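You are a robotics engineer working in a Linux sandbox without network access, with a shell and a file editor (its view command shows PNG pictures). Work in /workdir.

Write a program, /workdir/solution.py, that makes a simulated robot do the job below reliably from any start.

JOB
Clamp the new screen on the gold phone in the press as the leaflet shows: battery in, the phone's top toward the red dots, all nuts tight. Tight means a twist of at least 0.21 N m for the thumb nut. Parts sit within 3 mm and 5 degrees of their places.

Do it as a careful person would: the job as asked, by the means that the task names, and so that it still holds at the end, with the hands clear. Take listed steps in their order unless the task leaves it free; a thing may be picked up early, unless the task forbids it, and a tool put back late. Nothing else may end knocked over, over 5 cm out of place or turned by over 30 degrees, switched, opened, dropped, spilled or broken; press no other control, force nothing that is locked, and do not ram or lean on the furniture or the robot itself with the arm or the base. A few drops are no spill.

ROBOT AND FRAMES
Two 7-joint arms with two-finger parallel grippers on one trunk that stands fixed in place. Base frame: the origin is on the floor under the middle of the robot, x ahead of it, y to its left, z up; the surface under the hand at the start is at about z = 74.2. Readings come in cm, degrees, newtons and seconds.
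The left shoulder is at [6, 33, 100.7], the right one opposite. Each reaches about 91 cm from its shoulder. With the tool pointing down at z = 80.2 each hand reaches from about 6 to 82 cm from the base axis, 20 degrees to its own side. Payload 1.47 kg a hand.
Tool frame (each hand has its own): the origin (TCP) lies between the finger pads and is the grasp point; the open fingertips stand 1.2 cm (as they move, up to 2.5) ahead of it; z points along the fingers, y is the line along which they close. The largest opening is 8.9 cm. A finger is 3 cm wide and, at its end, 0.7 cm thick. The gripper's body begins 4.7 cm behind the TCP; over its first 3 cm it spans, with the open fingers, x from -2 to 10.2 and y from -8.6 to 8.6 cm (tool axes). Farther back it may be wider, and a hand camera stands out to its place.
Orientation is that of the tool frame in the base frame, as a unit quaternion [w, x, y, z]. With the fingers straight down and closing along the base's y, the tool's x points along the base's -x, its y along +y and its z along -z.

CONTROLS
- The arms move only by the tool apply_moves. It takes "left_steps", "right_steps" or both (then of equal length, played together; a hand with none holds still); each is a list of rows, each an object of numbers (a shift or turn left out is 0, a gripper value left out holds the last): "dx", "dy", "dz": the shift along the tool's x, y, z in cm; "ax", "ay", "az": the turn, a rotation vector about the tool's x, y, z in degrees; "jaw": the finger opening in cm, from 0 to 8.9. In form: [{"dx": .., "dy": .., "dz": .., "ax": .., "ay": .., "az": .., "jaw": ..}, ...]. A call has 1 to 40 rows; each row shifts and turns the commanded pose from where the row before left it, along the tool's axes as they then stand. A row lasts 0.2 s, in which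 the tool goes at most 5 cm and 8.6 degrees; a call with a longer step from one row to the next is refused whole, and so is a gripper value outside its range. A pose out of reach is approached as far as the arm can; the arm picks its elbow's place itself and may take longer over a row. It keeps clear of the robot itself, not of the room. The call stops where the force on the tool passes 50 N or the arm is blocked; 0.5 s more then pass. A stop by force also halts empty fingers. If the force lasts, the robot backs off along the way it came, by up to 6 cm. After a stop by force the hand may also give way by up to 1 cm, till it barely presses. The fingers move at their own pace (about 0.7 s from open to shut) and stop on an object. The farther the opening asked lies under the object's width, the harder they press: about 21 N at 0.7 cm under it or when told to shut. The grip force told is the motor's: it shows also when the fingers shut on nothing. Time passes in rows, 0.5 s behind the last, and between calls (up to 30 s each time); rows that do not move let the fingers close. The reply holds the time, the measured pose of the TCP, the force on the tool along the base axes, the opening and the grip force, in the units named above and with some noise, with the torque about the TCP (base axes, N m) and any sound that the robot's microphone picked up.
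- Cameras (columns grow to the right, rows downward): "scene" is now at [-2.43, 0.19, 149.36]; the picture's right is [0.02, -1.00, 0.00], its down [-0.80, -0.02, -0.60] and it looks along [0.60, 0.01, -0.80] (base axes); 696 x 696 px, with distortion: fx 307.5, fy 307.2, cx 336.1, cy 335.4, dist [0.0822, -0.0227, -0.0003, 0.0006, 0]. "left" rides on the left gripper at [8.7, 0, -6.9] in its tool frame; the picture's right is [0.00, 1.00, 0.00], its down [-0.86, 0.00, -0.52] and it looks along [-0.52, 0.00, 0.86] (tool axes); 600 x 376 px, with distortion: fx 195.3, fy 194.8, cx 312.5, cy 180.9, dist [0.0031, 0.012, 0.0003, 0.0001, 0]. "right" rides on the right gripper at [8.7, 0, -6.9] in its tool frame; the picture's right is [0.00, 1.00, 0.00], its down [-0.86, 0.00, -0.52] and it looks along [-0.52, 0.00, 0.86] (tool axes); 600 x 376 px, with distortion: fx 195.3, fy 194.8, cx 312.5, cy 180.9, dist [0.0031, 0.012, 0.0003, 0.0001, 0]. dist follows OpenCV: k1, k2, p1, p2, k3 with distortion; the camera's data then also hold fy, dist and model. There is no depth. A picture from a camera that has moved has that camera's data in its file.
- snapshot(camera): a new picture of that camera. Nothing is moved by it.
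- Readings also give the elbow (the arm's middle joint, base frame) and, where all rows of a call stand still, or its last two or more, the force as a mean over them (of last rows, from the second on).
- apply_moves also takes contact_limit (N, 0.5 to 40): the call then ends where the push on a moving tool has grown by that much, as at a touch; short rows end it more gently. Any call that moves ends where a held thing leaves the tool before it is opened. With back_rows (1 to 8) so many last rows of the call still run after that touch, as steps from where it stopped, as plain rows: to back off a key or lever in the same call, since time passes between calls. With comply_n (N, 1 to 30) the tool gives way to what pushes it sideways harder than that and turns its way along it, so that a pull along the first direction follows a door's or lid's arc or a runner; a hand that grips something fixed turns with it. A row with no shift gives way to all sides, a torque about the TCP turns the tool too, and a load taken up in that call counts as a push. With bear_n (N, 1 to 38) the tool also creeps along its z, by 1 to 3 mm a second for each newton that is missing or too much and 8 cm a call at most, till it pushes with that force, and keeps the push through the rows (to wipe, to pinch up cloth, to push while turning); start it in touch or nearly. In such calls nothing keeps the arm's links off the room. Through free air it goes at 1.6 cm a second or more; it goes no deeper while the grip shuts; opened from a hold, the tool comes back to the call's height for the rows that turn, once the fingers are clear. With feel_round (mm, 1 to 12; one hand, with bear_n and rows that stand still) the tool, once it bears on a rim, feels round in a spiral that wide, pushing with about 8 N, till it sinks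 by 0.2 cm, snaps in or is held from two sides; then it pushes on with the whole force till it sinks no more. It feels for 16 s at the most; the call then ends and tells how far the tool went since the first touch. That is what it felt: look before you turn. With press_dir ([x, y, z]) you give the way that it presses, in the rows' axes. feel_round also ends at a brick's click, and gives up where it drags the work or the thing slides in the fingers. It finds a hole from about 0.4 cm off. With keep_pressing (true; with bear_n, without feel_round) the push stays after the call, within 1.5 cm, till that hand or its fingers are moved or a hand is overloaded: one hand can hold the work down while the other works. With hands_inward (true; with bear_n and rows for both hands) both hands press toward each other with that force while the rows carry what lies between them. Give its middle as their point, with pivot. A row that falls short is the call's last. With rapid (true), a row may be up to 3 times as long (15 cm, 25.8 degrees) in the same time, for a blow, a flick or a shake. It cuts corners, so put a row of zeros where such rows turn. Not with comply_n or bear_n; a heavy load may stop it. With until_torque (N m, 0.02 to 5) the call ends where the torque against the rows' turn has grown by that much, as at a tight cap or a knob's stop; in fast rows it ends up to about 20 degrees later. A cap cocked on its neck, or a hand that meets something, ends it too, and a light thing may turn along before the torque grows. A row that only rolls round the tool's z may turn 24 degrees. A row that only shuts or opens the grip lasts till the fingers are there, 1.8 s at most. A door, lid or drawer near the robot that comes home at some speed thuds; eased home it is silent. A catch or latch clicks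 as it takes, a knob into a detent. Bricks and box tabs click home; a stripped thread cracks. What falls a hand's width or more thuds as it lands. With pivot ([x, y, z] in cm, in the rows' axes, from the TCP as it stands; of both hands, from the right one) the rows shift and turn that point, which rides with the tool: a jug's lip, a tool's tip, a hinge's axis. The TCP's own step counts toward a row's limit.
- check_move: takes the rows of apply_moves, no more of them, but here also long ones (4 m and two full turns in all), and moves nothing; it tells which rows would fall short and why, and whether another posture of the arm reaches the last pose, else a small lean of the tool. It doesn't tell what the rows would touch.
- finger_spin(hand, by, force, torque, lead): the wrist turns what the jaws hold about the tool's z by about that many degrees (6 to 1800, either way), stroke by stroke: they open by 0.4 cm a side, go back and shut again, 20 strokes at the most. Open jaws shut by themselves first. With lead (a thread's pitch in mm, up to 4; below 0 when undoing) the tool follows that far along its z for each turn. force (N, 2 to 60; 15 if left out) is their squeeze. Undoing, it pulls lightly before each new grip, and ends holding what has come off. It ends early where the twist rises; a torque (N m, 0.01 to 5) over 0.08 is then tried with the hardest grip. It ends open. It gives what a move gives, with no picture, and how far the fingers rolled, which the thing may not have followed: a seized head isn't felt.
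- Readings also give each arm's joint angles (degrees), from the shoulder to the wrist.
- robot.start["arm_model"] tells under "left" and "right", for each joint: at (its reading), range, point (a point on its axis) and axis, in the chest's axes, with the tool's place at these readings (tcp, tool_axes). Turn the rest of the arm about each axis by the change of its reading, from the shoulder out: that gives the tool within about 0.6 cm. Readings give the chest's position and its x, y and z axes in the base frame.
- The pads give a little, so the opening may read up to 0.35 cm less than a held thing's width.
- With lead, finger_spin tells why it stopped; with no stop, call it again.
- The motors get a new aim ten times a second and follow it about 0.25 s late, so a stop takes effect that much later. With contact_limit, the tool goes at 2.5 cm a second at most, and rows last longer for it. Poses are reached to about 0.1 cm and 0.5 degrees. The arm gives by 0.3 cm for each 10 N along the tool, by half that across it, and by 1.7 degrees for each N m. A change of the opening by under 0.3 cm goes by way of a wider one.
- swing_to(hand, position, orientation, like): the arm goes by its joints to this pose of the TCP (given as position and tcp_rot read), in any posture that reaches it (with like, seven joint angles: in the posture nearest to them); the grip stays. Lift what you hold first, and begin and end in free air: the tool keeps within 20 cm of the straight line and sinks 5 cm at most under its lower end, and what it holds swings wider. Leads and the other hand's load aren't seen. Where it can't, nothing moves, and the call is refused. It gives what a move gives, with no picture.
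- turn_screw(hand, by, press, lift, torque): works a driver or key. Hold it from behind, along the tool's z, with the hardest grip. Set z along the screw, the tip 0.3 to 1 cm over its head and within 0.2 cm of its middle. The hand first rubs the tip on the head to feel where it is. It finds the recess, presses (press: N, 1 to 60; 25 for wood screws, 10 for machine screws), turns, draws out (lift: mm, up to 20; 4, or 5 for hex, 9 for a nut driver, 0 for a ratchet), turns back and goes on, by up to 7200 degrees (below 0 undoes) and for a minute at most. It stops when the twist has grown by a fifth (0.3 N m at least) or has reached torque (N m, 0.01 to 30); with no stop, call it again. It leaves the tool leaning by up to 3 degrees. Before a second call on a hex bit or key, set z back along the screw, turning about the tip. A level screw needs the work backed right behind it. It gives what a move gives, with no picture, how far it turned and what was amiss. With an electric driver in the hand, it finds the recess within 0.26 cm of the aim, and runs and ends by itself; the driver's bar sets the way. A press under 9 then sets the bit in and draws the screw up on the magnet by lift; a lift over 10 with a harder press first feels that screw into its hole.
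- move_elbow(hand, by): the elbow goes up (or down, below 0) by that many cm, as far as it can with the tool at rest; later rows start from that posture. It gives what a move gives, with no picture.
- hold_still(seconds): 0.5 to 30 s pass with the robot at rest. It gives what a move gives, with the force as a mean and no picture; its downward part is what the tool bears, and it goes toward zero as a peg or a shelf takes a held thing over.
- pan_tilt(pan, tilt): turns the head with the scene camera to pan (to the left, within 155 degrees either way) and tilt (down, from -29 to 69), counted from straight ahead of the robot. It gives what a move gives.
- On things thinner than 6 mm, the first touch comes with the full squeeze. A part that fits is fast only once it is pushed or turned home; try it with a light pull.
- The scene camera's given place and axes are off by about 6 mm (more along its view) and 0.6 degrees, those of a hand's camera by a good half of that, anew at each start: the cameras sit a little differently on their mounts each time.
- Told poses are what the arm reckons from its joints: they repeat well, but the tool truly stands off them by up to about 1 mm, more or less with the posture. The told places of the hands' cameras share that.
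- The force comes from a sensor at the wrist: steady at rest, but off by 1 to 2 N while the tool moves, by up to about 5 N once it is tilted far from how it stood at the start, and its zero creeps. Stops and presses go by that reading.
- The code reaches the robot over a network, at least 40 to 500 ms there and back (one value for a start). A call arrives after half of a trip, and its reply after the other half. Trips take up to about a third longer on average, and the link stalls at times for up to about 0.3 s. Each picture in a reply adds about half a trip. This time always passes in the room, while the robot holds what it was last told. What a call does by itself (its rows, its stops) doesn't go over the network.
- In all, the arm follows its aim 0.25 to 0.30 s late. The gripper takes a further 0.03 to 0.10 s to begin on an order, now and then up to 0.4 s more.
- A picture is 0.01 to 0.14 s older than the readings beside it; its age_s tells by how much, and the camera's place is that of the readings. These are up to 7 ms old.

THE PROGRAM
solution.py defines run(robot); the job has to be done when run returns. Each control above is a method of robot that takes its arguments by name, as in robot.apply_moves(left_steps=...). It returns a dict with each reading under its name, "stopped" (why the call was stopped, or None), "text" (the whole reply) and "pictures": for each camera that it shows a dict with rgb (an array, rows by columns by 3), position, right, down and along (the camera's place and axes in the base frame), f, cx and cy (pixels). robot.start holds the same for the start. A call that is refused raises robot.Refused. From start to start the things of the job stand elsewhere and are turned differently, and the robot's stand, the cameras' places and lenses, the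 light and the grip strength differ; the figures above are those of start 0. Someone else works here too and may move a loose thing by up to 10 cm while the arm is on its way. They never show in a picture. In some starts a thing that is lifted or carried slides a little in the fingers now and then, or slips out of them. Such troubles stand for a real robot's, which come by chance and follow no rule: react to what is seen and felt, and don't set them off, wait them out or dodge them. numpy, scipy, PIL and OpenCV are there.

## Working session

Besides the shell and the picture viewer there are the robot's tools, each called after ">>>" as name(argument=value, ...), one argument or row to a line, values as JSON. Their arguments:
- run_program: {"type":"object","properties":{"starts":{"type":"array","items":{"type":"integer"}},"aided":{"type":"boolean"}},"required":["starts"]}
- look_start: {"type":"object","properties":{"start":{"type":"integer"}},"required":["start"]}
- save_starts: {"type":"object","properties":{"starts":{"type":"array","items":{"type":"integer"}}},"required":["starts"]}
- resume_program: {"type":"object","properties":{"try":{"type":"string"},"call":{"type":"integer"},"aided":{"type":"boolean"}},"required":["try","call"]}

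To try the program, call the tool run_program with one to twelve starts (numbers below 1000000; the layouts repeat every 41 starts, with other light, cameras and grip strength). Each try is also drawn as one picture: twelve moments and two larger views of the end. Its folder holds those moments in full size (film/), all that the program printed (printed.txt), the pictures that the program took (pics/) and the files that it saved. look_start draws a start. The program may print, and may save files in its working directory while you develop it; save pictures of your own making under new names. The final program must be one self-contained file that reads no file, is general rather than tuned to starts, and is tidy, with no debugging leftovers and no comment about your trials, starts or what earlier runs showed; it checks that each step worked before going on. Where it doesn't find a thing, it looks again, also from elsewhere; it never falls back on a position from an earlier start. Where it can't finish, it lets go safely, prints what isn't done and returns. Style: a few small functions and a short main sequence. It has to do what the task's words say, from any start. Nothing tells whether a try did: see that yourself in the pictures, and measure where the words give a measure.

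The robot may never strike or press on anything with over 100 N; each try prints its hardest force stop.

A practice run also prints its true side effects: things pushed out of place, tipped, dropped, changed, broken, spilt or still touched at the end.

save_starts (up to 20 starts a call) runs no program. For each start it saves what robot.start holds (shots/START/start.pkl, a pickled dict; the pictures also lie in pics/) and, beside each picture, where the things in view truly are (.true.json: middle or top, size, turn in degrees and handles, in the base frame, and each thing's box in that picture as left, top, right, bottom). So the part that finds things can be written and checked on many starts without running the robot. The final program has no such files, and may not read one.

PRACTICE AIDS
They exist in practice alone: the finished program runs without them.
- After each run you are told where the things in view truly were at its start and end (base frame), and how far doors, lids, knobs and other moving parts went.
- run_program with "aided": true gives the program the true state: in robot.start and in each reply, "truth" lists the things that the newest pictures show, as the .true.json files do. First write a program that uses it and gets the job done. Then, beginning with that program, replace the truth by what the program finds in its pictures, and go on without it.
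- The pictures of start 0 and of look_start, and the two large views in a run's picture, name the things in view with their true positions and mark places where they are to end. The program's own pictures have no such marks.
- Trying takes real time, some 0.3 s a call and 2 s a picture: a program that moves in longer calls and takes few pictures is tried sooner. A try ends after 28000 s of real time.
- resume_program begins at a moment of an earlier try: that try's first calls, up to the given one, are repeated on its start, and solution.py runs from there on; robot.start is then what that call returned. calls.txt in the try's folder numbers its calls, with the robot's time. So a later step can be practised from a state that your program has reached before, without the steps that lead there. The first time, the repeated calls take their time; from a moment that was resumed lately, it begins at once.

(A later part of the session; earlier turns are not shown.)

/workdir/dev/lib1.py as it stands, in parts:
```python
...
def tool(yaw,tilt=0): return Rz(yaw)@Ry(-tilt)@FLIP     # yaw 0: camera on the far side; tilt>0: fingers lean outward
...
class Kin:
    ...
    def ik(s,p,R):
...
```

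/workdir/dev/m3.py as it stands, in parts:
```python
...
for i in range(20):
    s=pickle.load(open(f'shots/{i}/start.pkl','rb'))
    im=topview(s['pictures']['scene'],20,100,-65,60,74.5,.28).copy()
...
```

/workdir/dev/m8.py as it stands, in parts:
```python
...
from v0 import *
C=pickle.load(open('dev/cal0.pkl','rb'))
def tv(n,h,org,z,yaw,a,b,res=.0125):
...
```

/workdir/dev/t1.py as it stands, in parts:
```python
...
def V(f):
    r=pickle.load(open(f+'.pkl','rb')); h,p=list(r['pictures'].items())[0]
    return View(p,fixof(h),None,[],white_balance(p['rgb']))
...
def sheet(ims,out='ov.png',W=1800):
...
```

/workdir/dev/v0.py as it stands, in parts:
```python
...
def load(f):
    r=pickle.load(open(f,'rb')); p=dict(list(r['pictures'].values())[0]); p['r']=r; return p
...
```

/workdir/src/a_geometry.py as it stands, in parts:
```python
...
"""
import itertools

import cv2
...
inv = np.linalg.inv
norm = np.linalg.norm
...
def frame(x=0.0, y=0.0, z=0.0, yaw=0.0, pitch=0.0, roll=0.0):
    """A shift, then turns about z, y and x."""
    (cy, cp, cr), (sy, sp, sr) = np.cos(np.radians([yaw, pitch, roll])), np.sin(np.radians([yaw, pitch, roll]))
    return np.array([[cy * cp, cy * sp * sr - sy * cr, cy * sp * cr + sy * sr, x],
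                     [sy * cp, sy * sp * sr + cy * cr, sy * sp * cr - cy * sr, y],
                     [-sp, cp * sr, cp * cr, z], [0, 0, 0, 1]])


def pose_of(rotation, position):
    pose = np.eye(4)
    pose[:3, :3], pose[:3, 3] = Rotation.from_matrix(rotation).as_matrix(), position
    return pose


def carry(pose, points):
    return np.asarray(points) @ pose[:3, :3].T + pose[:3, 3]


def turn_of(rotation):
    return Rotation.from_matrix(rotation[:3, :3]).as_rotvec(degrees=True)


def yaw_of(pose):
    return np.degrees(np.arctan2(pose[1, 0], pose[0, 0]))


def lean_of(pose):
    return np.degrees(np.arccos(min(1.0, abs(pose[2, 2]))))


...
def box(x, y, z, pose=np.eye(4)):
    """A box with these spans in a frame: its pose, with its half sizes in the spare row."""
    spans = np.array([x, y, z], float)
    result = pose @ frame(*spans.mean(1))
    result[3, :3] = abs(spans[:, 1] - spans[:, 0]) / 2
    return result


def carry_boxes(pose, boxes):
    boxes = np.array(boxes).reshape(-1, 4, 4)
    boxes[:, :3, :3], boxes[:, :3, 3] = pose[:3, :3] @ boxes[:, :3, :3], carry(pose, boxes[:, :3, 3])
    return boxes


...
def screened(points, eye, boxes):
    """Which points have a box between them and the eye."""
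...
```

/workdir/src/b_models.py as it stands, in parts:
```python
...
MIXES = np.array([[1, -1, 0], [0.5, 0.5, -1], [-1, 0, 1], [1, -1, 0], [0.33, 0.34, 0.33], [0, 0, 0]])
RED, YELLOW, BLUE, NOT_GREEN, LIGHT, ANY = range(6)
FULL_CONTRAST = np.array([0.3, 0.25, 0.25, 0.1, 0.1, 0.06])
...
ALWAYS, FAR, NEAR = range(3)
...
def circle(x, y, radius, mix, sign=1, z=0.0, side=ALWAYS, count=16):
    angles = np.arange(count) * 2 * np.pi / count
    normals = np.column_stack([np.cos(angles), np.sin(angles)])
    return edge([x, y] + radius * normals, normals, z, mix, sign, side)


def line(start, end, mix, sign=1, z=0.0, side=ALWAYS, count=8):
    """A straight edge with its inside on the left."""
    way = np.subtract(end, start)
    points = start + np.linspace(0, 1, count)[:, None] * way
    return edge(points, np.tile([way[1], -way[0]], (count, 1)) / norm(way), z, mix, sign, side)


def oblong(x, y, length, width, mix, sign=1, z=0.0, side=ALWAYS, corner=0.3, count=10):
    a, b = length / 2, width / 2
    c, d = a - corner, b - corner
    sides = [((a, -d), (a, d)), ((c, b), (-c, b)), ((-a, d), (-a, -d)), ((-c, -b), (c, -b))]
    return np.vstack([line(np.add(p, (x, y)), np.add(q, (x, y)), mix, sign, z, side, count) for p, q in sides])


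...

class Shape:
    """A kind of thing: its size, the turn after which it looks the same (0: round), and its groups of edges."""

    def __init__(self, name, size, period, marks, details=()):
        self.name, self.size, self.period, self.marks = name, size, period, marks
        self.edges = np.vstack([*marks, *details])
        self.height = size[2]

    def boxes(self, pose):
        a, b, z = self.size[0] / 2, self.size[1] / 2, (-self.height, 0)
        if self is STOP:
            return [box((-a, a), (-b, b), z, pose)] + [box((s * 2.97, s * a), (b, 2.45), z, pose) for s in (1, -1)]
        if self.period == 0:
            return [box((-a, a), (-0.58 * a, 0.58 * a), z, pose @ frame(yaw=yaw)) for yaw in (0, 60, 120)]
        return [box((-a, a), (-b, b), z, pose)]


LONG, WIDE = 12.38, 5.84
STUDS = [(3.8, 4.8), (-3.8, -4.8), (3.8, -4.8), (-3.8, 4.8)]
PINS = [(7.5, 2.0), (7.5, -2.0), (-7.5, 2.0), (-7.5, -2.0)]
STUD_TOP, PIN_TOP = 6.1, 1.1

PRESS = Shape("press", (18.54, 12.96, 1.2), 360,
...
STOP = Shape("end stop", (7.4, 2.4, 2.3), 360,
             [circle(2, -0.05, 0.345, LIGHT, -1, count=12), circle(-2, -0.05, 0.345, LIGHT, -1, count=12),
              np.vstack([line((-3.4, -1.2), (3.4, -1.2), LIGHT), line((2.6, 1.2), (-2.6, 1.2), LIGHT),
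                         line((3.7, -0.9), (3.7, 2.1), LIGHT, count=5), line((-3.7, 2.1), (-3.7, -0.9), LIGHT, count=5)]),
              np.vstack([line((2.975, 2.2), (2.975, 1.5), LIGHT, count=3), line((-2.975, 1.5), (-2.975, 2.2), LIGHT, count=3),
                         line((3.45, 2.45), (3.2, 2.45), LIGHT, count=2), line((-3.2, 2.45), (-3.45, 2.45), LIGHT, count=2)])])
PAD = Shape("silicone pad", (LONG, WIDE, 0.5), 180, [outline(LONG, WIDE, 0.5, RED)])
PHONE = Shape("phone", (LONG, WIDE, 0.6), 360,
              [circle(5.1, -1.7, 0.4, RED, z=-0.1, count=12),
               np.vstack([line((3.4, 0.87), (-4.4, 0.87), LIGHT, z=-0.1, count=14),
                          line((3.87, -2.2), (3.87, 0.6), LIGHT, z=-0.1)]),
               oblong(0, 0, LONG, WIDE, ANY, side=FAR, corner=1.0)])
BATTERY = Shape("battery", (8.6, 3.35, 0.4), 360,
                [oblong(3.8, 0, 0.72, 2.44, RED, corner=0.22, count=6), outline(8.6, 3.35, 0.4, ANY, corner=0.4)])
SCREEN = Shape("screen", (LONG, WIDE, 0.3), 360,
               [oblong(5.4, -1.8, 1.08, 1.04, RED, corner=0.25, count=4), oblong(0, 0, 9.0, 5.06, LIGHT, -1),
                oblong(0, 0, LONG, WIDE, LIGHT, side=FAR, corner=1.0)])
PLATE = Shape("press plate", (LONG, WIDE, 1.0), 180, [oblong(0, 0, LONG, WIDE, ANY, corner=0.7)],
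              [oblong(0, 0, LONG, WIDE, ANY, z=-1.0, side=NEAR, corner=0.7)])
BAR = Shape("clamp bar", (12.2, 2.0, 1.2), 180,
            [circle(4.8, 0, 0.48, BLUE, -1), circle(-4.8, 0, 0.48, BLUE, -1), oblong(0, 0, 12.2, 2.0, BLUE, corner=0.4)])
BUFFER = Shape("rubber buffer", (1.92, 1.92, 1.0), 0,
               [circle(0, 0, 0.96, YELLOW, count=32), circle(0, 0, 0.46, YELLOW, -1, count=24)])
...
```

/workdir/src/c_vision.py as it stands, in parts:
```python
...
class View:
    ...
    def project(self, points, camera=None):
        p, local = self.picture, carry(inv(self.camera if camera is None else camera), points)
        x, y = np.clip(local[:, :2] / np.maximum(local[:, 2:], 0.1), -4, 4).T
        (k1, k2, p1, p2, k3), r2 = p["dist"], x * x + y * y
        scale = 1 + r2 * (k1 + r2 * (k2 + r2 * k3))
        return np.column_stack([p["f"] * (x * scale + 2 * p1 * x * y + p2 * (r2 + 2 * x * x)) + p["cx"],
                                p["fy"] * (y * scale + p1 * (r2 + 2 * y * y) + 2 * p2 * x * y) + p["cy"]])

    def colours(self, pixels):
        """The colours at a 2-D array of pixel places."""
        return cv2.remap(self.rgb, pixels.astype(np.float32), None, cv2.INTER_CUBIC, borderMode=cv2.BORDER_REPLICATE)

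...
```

```bash
cd /workdir && python -c "
import sys; sys.path.insert(0,'dev')
from lib1 import *
s=pickle.load(open('shots/0/start.pkl','rb'))
print([k for k in s]); print(s['arm_model']['left']); print(s['arm_model']['right']['range'])
k=Kin(s,'left')
for x in (15,20,25,30,40,60,70,74,76,77,78,78.5,79):
    print(x,*k.ik(np.array([x,33,78.]),tool(0)), *k.ik(np.array([x,33,95.]),tool(0)))
import json
for i in range(20):
    t=json.load(open(f'shots/{i}/pics/000_scene.true.json'))['things']
    print(i,[(a['name'][:7],a['tilt'],a['foot_top_z'][0]) for a in t if a['tilt']>1])
"; cat dev/crop.py
```

```text
['stopped', 'text', 't', 'left_position', 'left_tcp_rot', 'left_force', 'left_wrist_torque', 'left_grip_width', 'left_grasp_force', 'left_joint angles', 'left_elbow', 'right_position', 'right_tcp_rot', 'right_force', 'right_wrist_torque', 'right_grip_width', 'right_grasp_force', 'right_joint angles', 'right_elbow', 'chest position', 'chest axes', 'head pan, tilt', 'pictures', 'arm_model']
{'at': [59.11, -20.49, -31.38, 118.99, -10.72, 78.86, -148.53], 'range': [[-175.0, 175.0], [-116.0, 118.0], [-175.0, 175.0], [-3.0, 181.0], [-175.0, 175.0], [-95.0, 178.0], [-175.0, 175.0]], 'point': [[6.0, 33.0, 0.0], [6.0, 33.0, 0.0], [0.73, 41.8, 27.45], [5.24, 39.6, 29.02], [35.91, 22.53, 29.89], [35.91, 22.53, 29.89], [42.4, 18.56, 20.19]], 'axis': [[0.0, 0.0, -1.0], [0.8581, 0.5134, 0.0], [0.1797, -0.3004, -0.9367], [0.4822, 0.8569, -0.1823], [-0.8371, 0.512, 0.1927], [0.5218, 0.8531, 0.0002], [-0.0006, 0.0002, 1.0]], 'slides': [False, False, False, False, False, False, False], 'tcp': [42.41, 18.56, 5.21], 'tool_axes': [[-1.0, -0.0003, -0.0006], [-0.0003, 1.0, -0.0002], [0.0006, -0.0002, -1.0]]}
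[[-175.0, 175.0], [-116.0, 118.0], [-175.0, 175.0], [-3.0, 181.0], [-175.0, 175.0], [-95.0, 178.0], [-175.0, 175.0]]
15 [   0.05 -128.09    0.    200.2    -0.01  110.26    0.04] 1.7522058596826469 [  0.05 -95.22   0.   170.09  -0.01 105.13   0.04] 0.0006034129251304421
20 [  0.03 -76.74   0.   195.78  -0.    60.96   0.03] 0.003121388489553567 [  0.03 -78.98   0.   168.18  -0.01  90.8    0.03] 0.0020754575209451787
25 [  0.02 -38.07   0.   184.68  -0.    33.39   0.02] 0.006606957145322667 [  0.02 -62.99   0.   164.12  -0.01  78.87   0.02] 0.003758158637907627
30 [  0.02 -21.41   0.   174.98  -0.    26.42   0.02] 0.005585639314986679 [  0.02 -48.49   0.   158.39  -0.01  70.1    0.02] 0.00018095521748762167
40 [  0.01  -1.51   0.   155.68  -0.    25.83   0.01] 0.0034199228230136214 [  0.01 -24.4    0.   143.47  -0.01  60.93   0.01] 9.760030116723328e-05
60 [  0.01  28.24   0.   111.93  -0.    39.82   0.01] 0.00036071154895012114 [  0.01  14.08   0.   102.1   -0.01  63.82   0.01] 0.00024285746448587418
70 [ 0.01 45.41  0.   82.34 -0.   52.25  0.01] 0.0006716156802326623 [ 0.01 35.54  0.   70.14 -0.01 74.31  0.  ] 0.0010608955845441415
74 [ 0.01 54.6   0.   65.89 -0.   59.5   0.  ] 0.005197358744993608 [ 0.01 48.52  0.   48.48 -0.01 82.99  0.  ] 0.0045241737573462615
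76 [ 0.01 60.73  0.   54.77 -0.   64.49  0.  ] 0.001561045219062862 [ 0.01 62.9   0.   22.91 -0.01 93.88  0.  ] 0.17672793096453177
77 [ 0.01 64.69  0.   47.55 -0.01 67.75  0.  ] 0.006735558695481814 [ 0.01 67.98  0.   14.01 -0.01 97.4   0.  ] 1.174190005855479
78 [ 0.01 70.42  0.   37.03 -0.01 72.54  0.  ] 0.009318969657954312 [ 0.01 58.55  0.   31.86 -0.01 88.88  0.  ] 2.1831367771033285
78.5 [ 0.01 78.07  0.   22.94 -0.01 78.97  0.  ] 0.015995442234839174 [ 0.01 57.46  0.   34.11 -0.01 87.49  0.  ] 2.50197744024409
79 [ 0.01 78.14  0.   22.91 -0.01 78.45  0.  ] 0.31225061756515515 [ 0.01 56.37  0.   36.36 -0.01 86.05  0.  ] 2.815573826394214
0 [('end sto', 3, 74.0)]
1 [('rubber ', 9, 73.9)]
2 []
3 [('end sto', 2, 74.0), ('rubber ', 12, 73.9)]
4 []
5 [('end sto', 2, 74.0)]
6 []
7 []
8 [('rubber ', 8, 73.9)]
9 []
10 [('end sto', 2, 74.0), ('clamp b', 2, 74.0), ('rubber ', 7, 74.0)]
11 [('clamp b', 7, 74.0)]
12 [('end sto', 2, 74.0), ('clamp b', 2, 74.0)]
13 []
14 [('rubber ', 12, 73.9)]
15 [('rubber ', 9, 73.9)]
16 []
17 []
18 []
19 []
import sys,pickle,cv2,numpy as np
# usage: crop.py file.pkl x0 y0 x1 y1 scale [out]
r=pickle.load(open(sys.argv[1],'rb')); p=list(r['pictures'].values())[0]
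x0,y0,x1,y1,s=map(int,sys.argv[2:7])
im=cv2.resize(p['rgb'][y0:y1,x0:x1],None,fx=s,fy=s,interpolation=cv2.INTER_CUBIC)[:,:,::-1].copy()
for x in range((x0+9)//10*10,x1,10):
    X=int((x-x0+.5)*s); cv2.line(im,(X,0),(X,8),(255,0,255),1)
    if x%20==0: cv2.putText(im,str(x),(X-12,20),0,.4,(255,0,255))
for y in range((y0+9)//10*10,y1,10):
    Y=int((y-y0+.5)*s); cv2.line(im,(0,Y),(8,Y),(255,0,255),1)
    if y%20==0: cv2.putText(im,str(y),(10,Y+4),0,.4,(255,0,255))
cv2.imwrite(sys.argv[7] if len(sys.argv)>7 else 'ov.png',im)
```

```bash
cd /workdir && cat > dev/t2.py <<'E'
exec(open('dev/t1.py').read().split("if __name__")[0])
B='runs/006_start0/'
ims=[]
for n in ('f0','f1','f2','f5'):
    v=V(B+n)
    T=frame(52.3,28.8,76.1,2)
    xs,ys=np.arange(7.5,-7.5,-.02),np.arange(4,-4,-.02)
    g=np.stack(np.meshgrid(xs,ys,[0.],indexing='ij'),-1).reshape(-1,3)
    im=np.clip(v.colours(v.project(carry(T,g)).reshape(len(xs),len(ys),2)),0,255).astype(np.uint8)[...,::-1].copy()
    for x in range(-7,8): cv2.line(im,(0,int((7.5-x)*50)),(12,int((7.5-x)*50)),(255,0,255))
    for y in range(-3,4): cv2.line(im,(int((4-y)*50),0),(int((4-y)*50),12),(255,0,255))
    ims.append(im)
sheet(ims,W=1600)
E
python dev/t2.py
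```

```text
(no output)
```

View /workdir/ov.png

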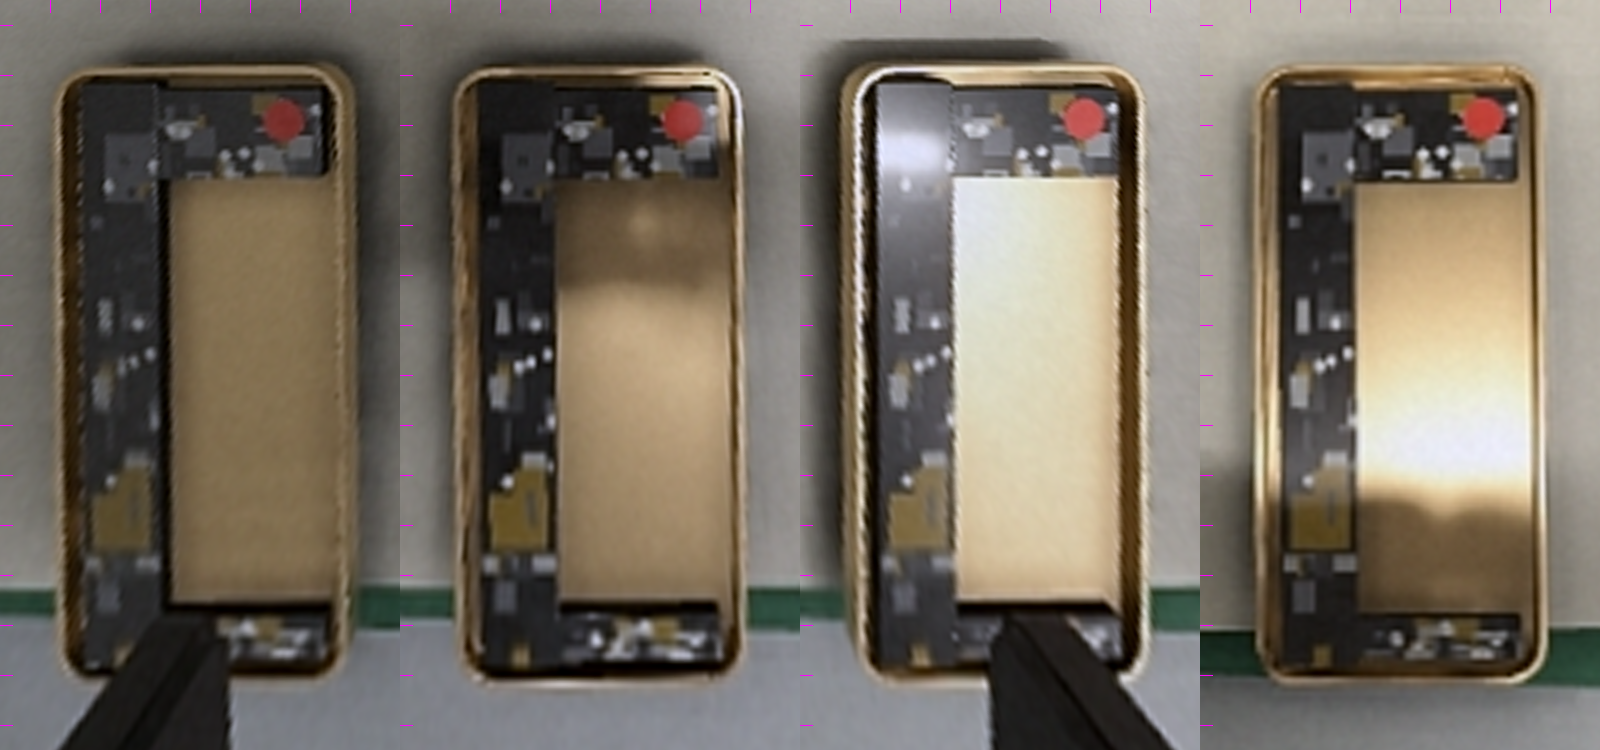

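```bash
cd /workdir && ls runs/006_start0/pics | head -12; ls runs/006_start0/pics | wc -l; cat runs/006_start0/pics/$(ls runs/006_start0/pics | grep json | sed -n 5p); head -12 runs/006_start0/calls.txt; df -h . | tail -1; du -sh runs/*; python -c "import sys,numpy,scipy,cv2; print(sys.version,numpy.__version__,scipy.__version__,cv2.__version__)"; python -c "
import pickle
r=pickle.load(open('runs/006_start0/f0.pkl','rb')); p=r['pictures']['left']; print({k:v for k,v in p.items() if k!='rgb'}); print(r['text'])"
```

```text
000_left.json
000_left.png
000_right.json
000_right.png
000_scene.json
000_scene.png
002_left.json
002_left.png
005_right.json
005_right.png
007_right.json
007_right.png
80
{"position": [56.85, -22.03, 117.99], "right": [-0.0028, -1.0, 0.0002], "down": [-0.9943, 0.0028, 0.1069], "along": [-0.1069, 0.0001, -0.9943], "f": 195.3, "cx": 312.5, "cy": 180.9, "fy": 194.8, "dist": [0.0031, 0.012, 0.0003, 0.0001, 0], "model": "radial", "age_s": 0.045}1 4.0 s swing_to
2 4.2 s snapshot
3 8.4 s swing_to
4 8.6 s snapshot
5 11.0 s swing_to
6 11.2 s snapshot
7 15.6 s swing_to
8 15.8 s snapshot
9 18.1 s swing_to
10 18.3 s snapshot
11 22.9 s swing_to
12 23.0 s snapshot
/dev/vda        252G  1.6G   80G   2% /
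1.4M	runs/002_start7
5.0M	runs/003_start0
15M	runs/004_start0
29M	runs/005_start0
41M	runs/006_start0
4.3M	runs/007_start0
4.3M	runs/008_start0
3.13.15 (main, Aug  5 2026, 12:25:43) [GCC 15.3.0] 2.3.5 1.16.1 4.12.0
{'position': array([61.34, 20.16, 91.  ]), 'right': array([ 0.0359, -0.9994, -0.0014]), 'down': array([-0.8545, -0.0315,  0.5185]), 'along': array([-0.5183, -0.0175, -0.8551]), 'f': 195.3, 'cx': 312.5, 'cy': 180.9, 'fy': 194.8, 'dist': array([0.0031, 0.012 , 0.0003, 0.0001, 0.    ]), 'model': 'radial', 'age_s': 0.028}
taken
```

```bash
cd /workdir && python - <<'E'
import re
s=open('src/b_models.py').read()
old=s[s.index('PHONE = Shape'):s.index('BATTERY = Shape')]
new='''PHONE = Shape("phone", (LONG, WIDE, 0.6), 360,
              [circle(5.1, -1.65, 0.42, RED, count=16),
               np.vstack([line((3.5, 0.91), (-4.4, 0.91), LIGHT, count=16), line((3.9, -2.1), (3.9, 0.6), LIGHT),
                          line((-4.86, 0.6), (-4.86, -2.1), LIGHT)])],
              [line((5.8, -2.0), (5.8, 2.0), YELLOW, -1), line((5.0, 2.42), (-5.0, 2.42), YELLOW, -1, count=10)])
'''
new='''PHONE = Shape("phone", (LONG, WIDE, 0.6), 360, [circle(5.1, -1.65, 0.42, RED), pit(-0.48, -0.89, 8.76, 3.6, 0.45)],
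              [line((5.8, -2.0), (5.8, 2.0), YELLOW, -1), line((5.0, 2.42), (-5.0, 2.42), YELLOW, -1)])
'''
s=s.replace(old,new)
s=s.replace('''class Shape:''','''def pit(x, y, length, width, depth):
    """The three dark sides of the phone's bright bay: at its floor on the far sides, at its brim on the near ones."""
    edges = np.vstack([oblong(x, y, length, width, LIGHT, 1, z, side, 0.5) for z, side in ((-depth, FAR), (0, NEAR))])
    return edges[edges[:, 4] > -0.5]


def ring(radius, bore, height):
    """The edges of a yellow ring: its silhouette and its hole."""
    return [np.vstack([circle(0, 0, radius, YELLOW, 1, z, side, 32) for z, side in ((0, FAR), (-height, NEAR))]),
            circle(0, 0, bore, YELLOW, -1, count=24)]


class Shape:''')
old=s[s.index('BUFFER = Shape'):]
new='''BUFFER = Shape("rubber buffer", (1.92, 1.92, 1.0), 0, ring(0.96, 0.46, 1.0))
NUT = Shape("thumb nut", (2.76, 2.76, 1.5), 0, ring(1.385, 0.41, 1.5))
FLATS = (PAD, PHONE, BATTERY, SCREEN, PLATE)
NEEDED = {STOP: 2, PAD: 2, PHONE: 1, BATTERY: 1, SCREEN: 1, PLATE: 1, BAR: 2, BUFFER: 4, NUT: 4}


def furniture():
    """What stands round the press and must not be touched, then the press's own parts."""
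    leaflets = [box((0, 10), span, (0, 30.3), frame(20.4, 0, TABLE, pitch=28.8)) for span in ((-22.5, 19.6), (-100, -54))]
    rack = [box((-11, 10.5), (-53.5, -44), (TABLE, 2.2)), box((-8.5, 8.5), (-52, -45.2), (TABLE, 14.2))]
    dock = [box((-12, 16), (-110, -56), (TABLE, 3))]
    walls = [box((41, 60), (-110, 70), (TABLE, 80)), box((-70, 60), (55, 70), (TABLE, 80))]
    plate = [box((-9.27, 9.27), (-6.48, 6.48), (MAT, -0.3)), box((-1, 1), (-8.7, 8.7), (MAT, -0.5))]
    posts = [box((-r, r), (-r, r), (0, top), frame(x, y))
             for places, r, top in ((STUDS, 0.72, 2.8), (STUDS, 0.38, STUD_TOP), (PINS, 0.3, PIN_TOP)) for x, y in places]
    return leaflets + rack + dock + walls, plate + posts


ROOM, PRESS_PARTS = furniture()

'''
s=s.replace(old,new)
s=s.replace("STUD_TOP, PIN_TOP = 6.1, 1.1\n","TABLE, MAT, TRAY, PIN_TOP, STOP_TOP, STUD_TOP = -1.4, -1.2, 0.07, 1.1, 2.3, 6.1\n")
open('src/b_models.py','w').write(s)
E
cat > src/c_vision.py <<'E'
# ---------------------------------------------------------------- seeing

class View:
    """A hand camera's picture with the camera's and the tool's pose, and the boxes that hide things in it."""

    def __init__(self, picture, camera, tool, blinds, gains):
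        self.picture, self.camera, self.tool, self.blinds = picture, camera, tool, list(blinds)
        self.rgb = (picture["rgb"] * gains).astype(np.float32)

    def project(self, points):
        p, local = self.picture, carry(inv(self.camera), points)
        x, y = np.clip(local[:, :2] / np.maximum(local[:, 2:], 0.1), -4, 4).T
        (k1, k2, p1, p2, k3), r2 = p["dist"], x * x + y * y
        scale = 1 + r2 * (k1 + r2 * (k2 + r2 * k3))
        return np.column_stack([p["f"] * (x * scale + 2 * p1 * x * y + p2 * (r2 + 2 * x * x)) + p["cx"],
                                p["fy"] * (y * scale + p1 * (r2 + 2 * y * y) + 2 * p2 * x * y) + p["cy"]])

    def colours(self, pixels):
        """The colours at a 2-D array of pixel places."""
        return cv2.remap(self.rgb, pixels.astype(np.float32), None, cv2.INTER_CUBIC, borderMode=cv2.BORDER_REPLICATE)

    def shows(self, points, blinds=()):
        pixels, size = self.project(points), np.array(self.rgb.shape[1::-1])
        inside = ((pixels > 4) & (pixels < size - 5)).all(1)
        return inside & ~screened(points, self.camera[:3, 3], [*self.blinds, *blinds])


def white_balance(rgb):
    """Gains that make the bench, the largest pale surface in view, grey."""
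    pixels = rgb[::4, ::4].reshape(-1, 3).astype(float)
    pale = pixels[(np.ptp(pixels, axis=1) < 0.3 * pixels.max(1)) & (pixels.min(1) > 70) & (pixels.max(1) < 245)]
    grey = np.median(pale, axis=0) if len(pale) else np.ones(3)
    return grey.mean() / grey


class Edges:
    """For each of a shape's edge points in view, the strongest edge of the picture within reach pixels of it."""

    def __init__(self, view, shape, pose, reach, blinds=()):
        points, normals = carry(pose, shape.edges[:, :3]), shape.edges[:, 3:5] @ pose[:3, :2].T
        facing = shape.edges[:, 7] != np.where(((points - view.camera[:3, 3]) * normals).sum(1) > 0, NEAR, FAR)
        pixels = view.project(points)
        along = view.project(points + 0.02 * np.cross(pose[:3, 2], normals)) - pixels
        across = along[:, ::-1] * [1, -1] / (norm(along, axis=1)[:, None] + 1e-9)
        across *= np.sign(((view.project(points + 0.02 * normals) - pixels) * across).sum(1))[:, None]
        steps = np.arange(-reach - 1, reach + 1.1, 0.25)
        profile = view.colours(pixels[:, None] + steps[:, None] * across[:, None])
        fall, mix = profile[:, :-8] - profile[:, 8:], shape.edges[:, 5].astype(int)
        strength = np.where(mix[:, None] == ANY, norm(fall, axis=2) / 1.7,
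                            (fall * MIXES[mix][:, None]).sum(2) * shape.edges[:, 6:7])
        best = strength.argmax(1)
        peak = np.clip(best, 1, strength.shape[1] - 2)
        before, top, after = (strength[np.arange(len(best)), peak + k] for k in (-1, 0, 1))
        shift = steps[peak + 4] + 0.125 * np.clip((before - after) / (before - 2 * top + after - 1e-9), -1, 1)
        shown = facing & view.shows(points, blinds)
        real = shown & (best == peak) & (top > 8)
        self.view, self.expected = view, max(shown.sum(), 0.6 * facing.sum())
        self.points, self.across = shape.edges[real, :3], across[real]
        self.pixels = pixels[real] + shift[real, None] * self.across

    def misses(self, pose):
        """How many pixels the shape's edges lie off those of the picture if it has this pose."""
        return ((self.view.project(carry(pose, self.points)) - self.pixels) * self.across).sum(1)


def soften(misses, scale):
    return scale * np.arctan(misses / scale)


def fit(views, shape, guess, spread, blinds=(), yaw=0.0, reaches=(4, 3, 2, 1.5)):
    """The pose near the guess that fits the edges best, and the share of the shape's edges that agree with it.

    spread tells how far the guess may be off in x, y, z, yaw, pitch and roll, in its own axes turned by yaw."""
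    def moved(change):
        return guess @ frame(yaw=yaw) @ frame(*change * spread) @ frame(yaw=-yaw)

    def misses(change):
        pose = moved(change)
        return np.concatenate([edges.misses(pose) for edges in found])

    change = np.zeros(6)
    for reach in reaches:
        found = [Edges(view, shape, moved(change), reach, blinds) for view in views]
        if len(misses(change)) < 12:
            return guess, 0.0
        change = least_squares(lambda c: np.r_[soften(misses(c), reach / 2), 0.6 * c], change, max_nfev=10).x
    return moved(change), (abs(misses(change)) < 0.8).sum() / sum(edges.expected for edges in found)


def match(view, shape, plane, span, yaws, cell):
    """Maps, over a patch of a plane, of how well the shape's marks show there, and at which yaw they do best."""
    rim = int((norm(shape.size[:2]) / 2 + 1.5) / cell)
    xs, ys = ((np.arange(-rim, round(2 * s / cell) + rim + 1) * cell - s) for s in span)
    grid = np.stack(np.meshgrid(xs, ys, [0.0], indexing="ij"), -1).reshape(-1, 3)
    top = view.colours(view.project(carry(plane, grid)).reshape(len(xs), len(ys), 2))
    rows, columns, contrasts = len(xs) - 2 * rim, len(ys) - 2 * rim, {}

    def contrast(mix, sign, step):
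        if (mix, sign, step) not in contrasts:
            inner, outer = np.roll(top, step, (0, 1)), np.roll(top, (-step[0], -step[1]), (0, 1))
            fall = norm(inner - outer, axis=2) / 1.7 if mix == ANY else sign * (inner - outer) @ MIXES[mix]
            level = (inner + outer).mean(2) + 30
            contrasts[mix, sign, step] = np.clip(fall / level / FULL_CONTRAST[mix], -0.5, 1).astype(np.float32)
        return contrasts[mix, sign, step]

    best, best_yaw = np.zeros((rows, columns), np.float32), np.zeros((rows, columns))
    for yaw in yaws:
        turn, score = frame(yaw=yaw)[:2, :2].T, np.ones_like(best)
        for mark in shape.marks:
            mark, total = mark[mark[:, 7] != NEAR], np.zeros_like(best)
            places = np.rint(mark[:, :2] @ turn / cell).astype(int) + rim
            steps = np.rint(mark[:, 3:5] @ turn * max(1.2, 0.2 / cell)).astype(int)
            for (i, j), step, (mix, sign) in zip(places, steps, mark[:, 5:7].astype(int)):
                total += contrast(mix, sign, tuple(step))[i:i + rows, j:j + columns]
            score *= np.maximum(total / len(mark), 0)
        best_yaw[score > best], best = yaw, np.maximum(best, score)
    return best ** (1 / len(shape.marks)), best_yaw


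def detect(view, shape, plane, span, turn=180, cell=0.2, count=1):
    """The best places for the shape within span and turn of a pose, as (score, pose), the best first."""
    turn = min(turn, shape.period / 2)
    score, yaw = match(view, shape, plane, span, np.arange(-turn, turn + 1, 3), cell)
    found = []
    while len(found) < count and score.max() > 0.3:
        i, j = np.unravel_index(score.argmax(), score.shape)
        found.append((float(score[i, j]), plane @ frame(i * cell - span[0], j * cell - span[1], 0, yaw[i, j])))
        cv2.circle(score, (int(j), int(i)), int(0.8 * shape.size[1] / cell), 0, -1)
    return found


E
cat > src/d_arm.py <<'E'
# ---------------------------------------------------------------- the arms

DOWN = frame(roll=180)
OPEN = 8.9
STEP, TURN_STEP = 0.1, 0.573


class Trouble(Exception):
    """A step did not work."""


def tips(width):
    """How far the fingertips stand ahead of the TCP at this opening."""
    return np.sqrt(5.5 ** 2 - (width / 2 - 0.9) ** 2) - 2.99


@functools.cache
def hand_boxes(width):
    """The fingers, their links, the body, the wrist and, last, the camera, in the tool's frame."""
    tip, y = tips(width), width / 2
    fingers = [box((-1.5, 1.5), (side * y, side * (y + thick)), (tip - end, tip - start)) for side in (1, -1)
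               for thick, start, end in ((0.7, 0, 0.9), (1.4, 0.9, 4), (3.2, 4, 6.5), (4.3, 6.5, 10))]
    return fingers + [box((-2.2, 2.2), (-5.2, 5.2), (-8, -4.7)), box((-5.5, 4), (-5.2, 5.2), (-18, -8)),
                      box((-7, 7), (-7, 7), (-32, -18)), box((2, 11.2), (-1.6, 1.6), (-11, -6.2))]


def hand_at(x, y, z, yaw=0.0, tilt=0.0):
    """A tool pose with the fingers down, leaning by tilt toward the camera's side, which lies at yaw."""
    return frame(x, y, z, yaw, -tilt) @ DOWN


def raised(pose, by):
    return frame(z=by) @ pose


class Arm:
    """One arm with its camera. Poses are counted from origin, which is the press as this arm reckons it."""

    def __init__(self, robot, side):
        self.robot, self.side, self.sign = robot, side, 1 if side == "left" else -1
        self.origin, self.mount_error, self.gains = np.eye(4), np.eye(4), np.ones(3)
        model = robot.start["arm_model"][side]
        chest = pose_of(np.transpose(robot.start["chest axes"]), robot.start["chest position"])
        self.points, self.axes = carry(chest, model["point"]), model["axis"] @ chest[:3, :3].T
        self.rest, self.limits = np.array(model["at"]), np.array(model["range"])
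        self.rest_tool = chest @ pose_of(np.transpose(model["tool_axes"]), model["tcp"])
        self.read(robot.start)
        self.told_aim = self.told

    def read(self, reply):
        turn = Rotation.from_quat(np.roll(reply[self.side + "_tcp_rot"], -1))
        self.told = pose_of(turn.as_matrix(), reply[self.side + "_position"])
        self.width, self.joints = reply[self.side + "_grip_width"], np.array(reply[self.side + "_joint angles"])
        self.reply = reply

    @property
    def pose(self):
        return inv(self.origin) @ self.told

    @property
    def aim(self):
        return inv(self.origin) @ self.told_aim

    def bearing(self, pose):
        """The direction from the shoulder to a pose."""
        x, y, _ = pose[:3, 3] - carry(inv(self.origin), self.points[0])
        return np.degrees(np.arctan2(y, x))

    def forward(self, angles):
        """The tool's pose in the base frame, and a point and the direction of each joint's axis."""
        pose, points, axes = np.eye(4), [], []
        for point, axis, angle in zip(self.points, self.axes, np.radians(angles - self.rest)):
            points.append(carry(pose, point))
            axes.append(pose[:3, :3] @ axis)
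            turn = np.eye(4)
            turn[:3, :3] = cv2.Rodrigues(axis * angle)[0]
            turn[:3, 3] = point - turn[:3, :3] @ point
            pose = pose @ turn
        return pose @ self.rest_tool, np.array(points), np.array(axes)

    def posture(self, pose):
        """The joint angles that reach the pose with the elbow up and some way to spare, or None."""
        goal, bearing, free = self.origin @ pose, self.bearing(pose), [0, 1, 3, 4, 5, 6]
        angles = np.array([-bearing, 30, 0, 95, 0, 55, wrap(yaw_of(pose) - bearing)])
        for _ in range(25):
            tool, points, axes = self.forward(angles)
            error = np.r_[goal[:3, 3] - tool[:3, 3], 30 * cv2.Rodrigues(goal[:3, :3] @ tool[:3, :3].T)[0].ravel()]
            if abs(error).max() < 0.05:
                spare = np.minimum(angles - self.limits[:, 0], self.limits[:, 1] - angles)
                return angles if (spare > [10, 10, 10, 2, 10, 10, 20]).all() and angles[3] > 38 else None
            slopes = np.c_[np.cross(axes, tool[:3, 3] - points), 30 * axes].T[:, free]
            change = np.linalg.solve(slopes.T @ slopes + np.eye(6), slopes.T @ error)
            angles[free] += np.degrees(change) / max(1, abs(change).max() / 0.5)
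        return None

    def call(self, control, **arguments):
        """Runs one of the robot's controls and tells why it was stopped, if it was."""
        try:
            self.read(getattr(self.robot, control)(**arguments))
        except self.robot.Refused as refusal:
            raise Trouble(f"{control} was refused: {refusal}") from refusal
        if self.reply["stopped"] or control != "apply_moves" or "bear_n" in arguments:
            self.told_aim = self.told
        return self.reply["stopped"]

    def play(self, rows, **limits):
        return self.call("apply_moves", **{self.side + "_steps": rows}, **limits)

    def glide(self, poses, **limits):
        """Goes through the poses, one row each; tells why it was stopped, if it was."""
        for first in range(0, len(poses), 40):
            rows = []
            for pose in poses[first:first + 40]:
                step = inv(self.aim) @ pose
                row = np.round([*step[:3, 3], *turn_of(step)], 2)
                rows.append(dict(zip(("dx", "dy", "dz", "ax", "ay", "az"), row.tolist())))
                self.told_aim = self.told_aim @ pose_of(rotation_by(row[3:]), row[:3])
            if self.play(rows, **limits):
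                return self.reply["stopped"]
        return None

    def between(self, start, end, step=2.5):
        """Poses along a straight line; the hand turns the way that keeps the wrist off its stop."""
        yaws = [self.bearing(p) + wrap(yaw_of(p) - self.bearing(p)) for p in (start, end)]
        leans = [turn_of(frame(yaw=-yaw) @ p @ DOWN) for yaw, p in zip(yaws, (start, end))]
        turn = abs(yaws[1] - yaws[0]) + norm(leans[1] - leans[0])
        count = int(max(norm(end[:3, 3] - start[:3, 3]) / step - 0.01, turn / 8)) + 1
        return [frame(*place, yaw) @ pose_of(rotation_by(lean), 0) @ DOWN for place, yaw, lean in zip(
            *(np.linspace(*ends, count + 1)[1:] for ends in ((start[:3, 3], end[:3, 3]), yaws, leans)))]

    def move(self, pose, step=1.0):
        if self.glide(self.between(self.aim, pose, step)):
            raise Trouble(self.reply["stopped"])

    def align(self, pose):
        """Goes as near to the pose as the steps allow in which the arm takes its aim."""
        for _ in range(3):
            shift = np.round((pose - self.pose)[:3, 3] / STEP * 0.92) * STEP
            turn = np.round(turn_of(pose @ inv(self.pose)) / TURN_STEP * 0.8) * TURN_STEP
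            if not shift[:2].any() and not turn.any() and abs(shift[2]) < 0.15:
                return
            self.move(pose_of(rotation_by(turn) @ self.aim[:3, :3], self.aim[:3, 3] + shift))

    def lower(self, *stages, limit=3):
        """Sinks straight down to each (height of the TCP, row length) in turn; tells whether it touched something."""
        poses = [self.aim]
        for height, step in stages:
            if height < poses[-1][2, 3]:
                poses += self.between(poses[-1], raised(poses[-1], height - poses[-1][2, 3]), step)
        return bool(self.glide(poses[1:], contact_limit=limit))

    def swing(self, pose):
        angles, goal = self.posture(pose), self.origin @ pose
        if angles is None:
            raise Trouble(f"the {self.side} arm cannot reach a place")
        self.call("swing_to", hand=self.side, position=goal[:3, 3].tolist(), like=angles.tolist(),
                  orientation=np.roll(Rotation.from_matrix(goal[:3, :3]).as_quat(), 1).tolist())

    def jaw(self, width):
        self.play([{"jaw": float(np.clip(width, 0, OPEN))}, {}])

    def look(self):
        picture = self.robot.snapshot(camera=self.side)["pictures"][self.side]
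        camera = pose_of(np.column_stack([picture[axis] for axis in ("right", "down", "along")]), picture["position"])
        hand = carry_boxes(self.pose, hand_boxes(round(self.width, 1))[:-1])
        return View(picture, inv(self.origin) @ camera @ self.mount_error, self.pose, hand, self.gains)


E
python - <<'E'
s=open('/workdir/src/a_geometry.py').read()
s=s.replace("import itertools\n","import functools\nimport itertools\n")
s=s.replace('''def yaw_of(pose):''','''def rotation_by(turn):
    return Rotation.from_rotvec(turn, degrees=True).as_matrix()


def wrap(angle, period=360):
    return (angle + period / 2) % period - period / 2


def yaw_of(pose):''')
open('/workdir/src/a_geometry.py','w').write(s.rstrip()+"\n\n\n")
E
cat > dev/t1.py <<'E'
import pickle,json,time,sys,glob,os
for f in sorted(glob.glob('src/*.py')): exec(compile(open(f).read(),f,'exec'))
np.set_printoptions(precision=2,suppress=True,linewidth=170)
C=pickle.load(open('dev/cal0.pkl','rb'))
def fixof(h):
    c=C[h][4:]; return pose_of(Rotation.from_rotvec(c[3:]).as_matrix(),c[:3])
def V(f):
    r=pickle.load(open(f+'.pkl','rb')); h,p=list(r['pictures'].items())[0]
    O=inv(frame(*C[h][:3],np.degrees(C[h][3])))
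    cam=pose_of(np.column_stack([p[a] for a in ('right','down','along')]),p['position'])
    tool=O@pose_of(Rotation.from_quat(np.roll(r[h+'_tcp_rot'],-1)).as_matrix(),r[h+'_position'])
    return View(p,O@cam@fixof(h),tool,carry_boxes(tool,hand_boxes(round(r[h+'_grip_width'],1))[:-1]),white_balance(p['rgb']))
def ov(v,items,s=4,pad=10,text=None,blinds=(),maxw=None):
    uv=[];ok=[]
    for sh,T in items:
        e=sh.edges; P=carry(T,e[:,:3]); far=((P-v.camera[:3,3])*(e[:,3:5]@T[:3,:2].T)).sum(1)>0
        P=P[e[:,7]!=np.where(far,NEAR,FAR)]
        uv.append(v.project(P)); ok.append(v.shows(P,blinds))
    uv=np.vstack(uv); ok=np.concatenate(ok); x0,y0=np.clip(uv.min(0)-pad,0,[590,366]).astype(int); x1,y1=np.clip(uv.max(0)+pad,[x0+5,y0+5],[600,376]).astype(int)
    if maxw: s=min(8,maxw/max(x1-x0,y1-y0))
    im=cv2.resize(v.picture['rgb'][y0:y1,x0:x1,::-1],None,fx=s,fy=s,interpolation=cv2.INTER_CUBIC).copy()
    for (u,w),k in zip(uv,ok): cv2.circle(im,(int((u-x0+.5)*s),int((w-y0+.5)*s)),1,(255,0,255) if k else (255,255,0),-1)
    if text: cv2.putText(im,text,(2,12),0,.45,(0,0,0),3); cv2.putText(im,text,(2,12),0,.45,(0,255,255),1)
    return im
def sheet(ims,out='ov.png',W=1800):
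    rows=[[]]
    for im in ims:
        if sum(i.shape[1] for i in rows[-1])+im.shape[1]>W: rows.append([])
        rows[-1].append(im[:,:W])
    R=[]
    for r in rows:
        if not r: continue
        H=max(i.shape[0] for i in r); c=np.zeros((H,W,3),np.uint8); x=0
        for i in r: c[:i.shape[0],x:x+i.shape[1]]=i; x+=i.shape[1]
        R.append(c)
    cv2.imwrite(out,np.vstack(R))
def show(T): return np.r_[T[:3,3],yaw_of(T),lean_of(T)]
class Fake:
    def __init__(s,i=0): s.start=pickle.load(open(f'shots/{i}/start.pkl','rb'))
E
cat > dev/t2.py <<'E'
exec(open('dev/t1.py').read())
a=Arm(Fake(),'left')
for p in (hand_at(58,4.5,90),hand_at(52,20,84,10),hand_at(66,0,88,-90),hand_at(60,0,80,100,20),hand_at(30,33,78),hand_at(77.5,33,78),hand_at(80,33,78)):
    t=time.time(); q=a.posture(p); print(q,time.time()-t)
B='runs/006_start0/'
ims=[]
for n in ('f0','f1','f2','f5','f3','f4','sl0'):
    v=V(B+n)
    for sh,xy in ((PHONE,(-5.7,24.3)),(BATTERY,(-6.1,33.3)),(PAD,(-5.4,15.3)),(SCREEN,(10.2,25)),(PLATE,(9.9,33.9)),(PAD,(10.6,16))):
        g=frame(*xy,TRAY+sh.height,2)
        if v.shows(carry(g,sh.edges[:,:3])).mean()<.6: continue
        t=time.time(); d=detect(v,sh,g,(1.5,1.5),6,.1)
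        if not d: print(n,sh.name,'none'); continue
        T,q=fit([v],sh,d[0][1],(.3,.3,.3,2,.05,.05)); print(n,sh.name,round(d[0][0],2),round(q,2),show(T),round(time.time()-t,2))
        ims.append(ov(v,[(sh,T)],maxw=400,text=n))
sheet(ims)
E
python dev/t2.py | sort -k2,2 -s
```

```text
[  0.05 -21.47   0.   175.    -0.01  26.46   0.02] 0.0008919239044189453
None 0.004464626312255859
[ 0.03 67.27  0.   42.82 -0.   69.91  0.01] 0.000896453857421875
[ 15.82  11.71   0.   125.06  -0.    43.23  25.79] 0.000579833984375
[28.76 26.94  0.   91.93 -0.01 61.12 28.74] 0.0009522438049316406
[ 28.85  50.15   0.    57.09  -0.    72.75 -61.18] 0.00077056884765625
[ 36.48  56.95   0.    57.42 -13.82  80.68 140.51] 0.0007257461547851562
f0 battery 0.98 0.77 [-6.03 33.26  0.46  2.71  0.  ] 0.05
f1 battery 1.0 0.83 [-6.05 33.3   0.43  2.57  0.  ] 0.04
f2 battery 1.0 0.84 [-5.97 33.29  0.48  2.3   0.  ] 0.04
f5 battery 1.0 0.83 [-5.99 33.21  0.57  2.58  0.  ] 0.04
f3 battery 0.73 0.86 [-6.08 33.3   0.43  2.24  0.  ] 0.03
f4 battery 1.0 0.8 [-6.03 33.26  0.49  2.28  0.  ] 0.03
sl0 battery 0.99 1.0 [-5.99 33.29  0.51  2.25  0.  ] 0.03
f0 phone 0.72 0.77 [-5.65 24.15  0.81  2.16  0.  ] 0.06
f1 phone 0.73 0.79 [-5.69 24.26  0.76  2.29  0.  ] 0.06
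f2 phone 0.92 0.85 [-5.63 24.37  0.82  1.87  0.  ] 0.05
f5 phone 0.87 0.87 [-5.69 24.24  0.72  2.22  0.  ] 0.05
f3 phone 0.53 0.81 [-5.5  24.31  0.82  2.19  0.  ] 0.05
f4 phone none
sl0 phone 0.89 0.94 [-5.69 24.2   0.59  2.89  0.  ] 0.04
f3 press plate 0.91 0.79 [ 9.69 34.06  0.81  2.4   0.  ] 0.04
f4 press plate 0.87 0.68 [ 9.71 33.88  0.77  2.51  0.  ] 0.04
sl0 press plate 0.98 0.85 [10.09 34.07  0.64  2.4   0.  ] 0.04
f3 screen 1.0 1.0 [10.26 24.95  0.34  2.3   0.  ] 0.04
f4 screen 0.96 1.0 [10.29 24.92  0.4   2.22  0.  ] 0.04
sl0 screen 0.95 1.0 [10.29 24.94  0.47  2.26  0.  ] 0.03
f0 silicone pad 0.98 1.0 [-5.39 15.25  0.5   2.35  0.  ] 0.03
f1 silicone pad 0.89 0.8 [-5.43 15.06  0.29  2.38  0.01] 0.04
f2 silicone pad 0.85 1.0 [-5.36 15.18  0.52  2.19  0.01] 0.03
f5 silicone pad 1.0 0.73 [-5.31 15.26  0.57  2.35  0.01] 0.04
f3 silicone pad 0.55 1.0 [-5.48 15.15  0.49  1.98  0.  ] 0.04
f3 silicone pad 0.87 0.83 [10.57 15.75  0.34  2.54  0.01] 0.04
f4 silicone pad 0.85 1.0 [10.6  15.78  0.51  2.08  0.01] 0.03
sl0 silicone pad 0.86 1.0 [-5.3  15.26  0.59  2.34  0.  ] 0.02
sl0 silicone pad 0.87 1.0 [10.73 15.93  0.51  2.22  0.  ] 0.03
```

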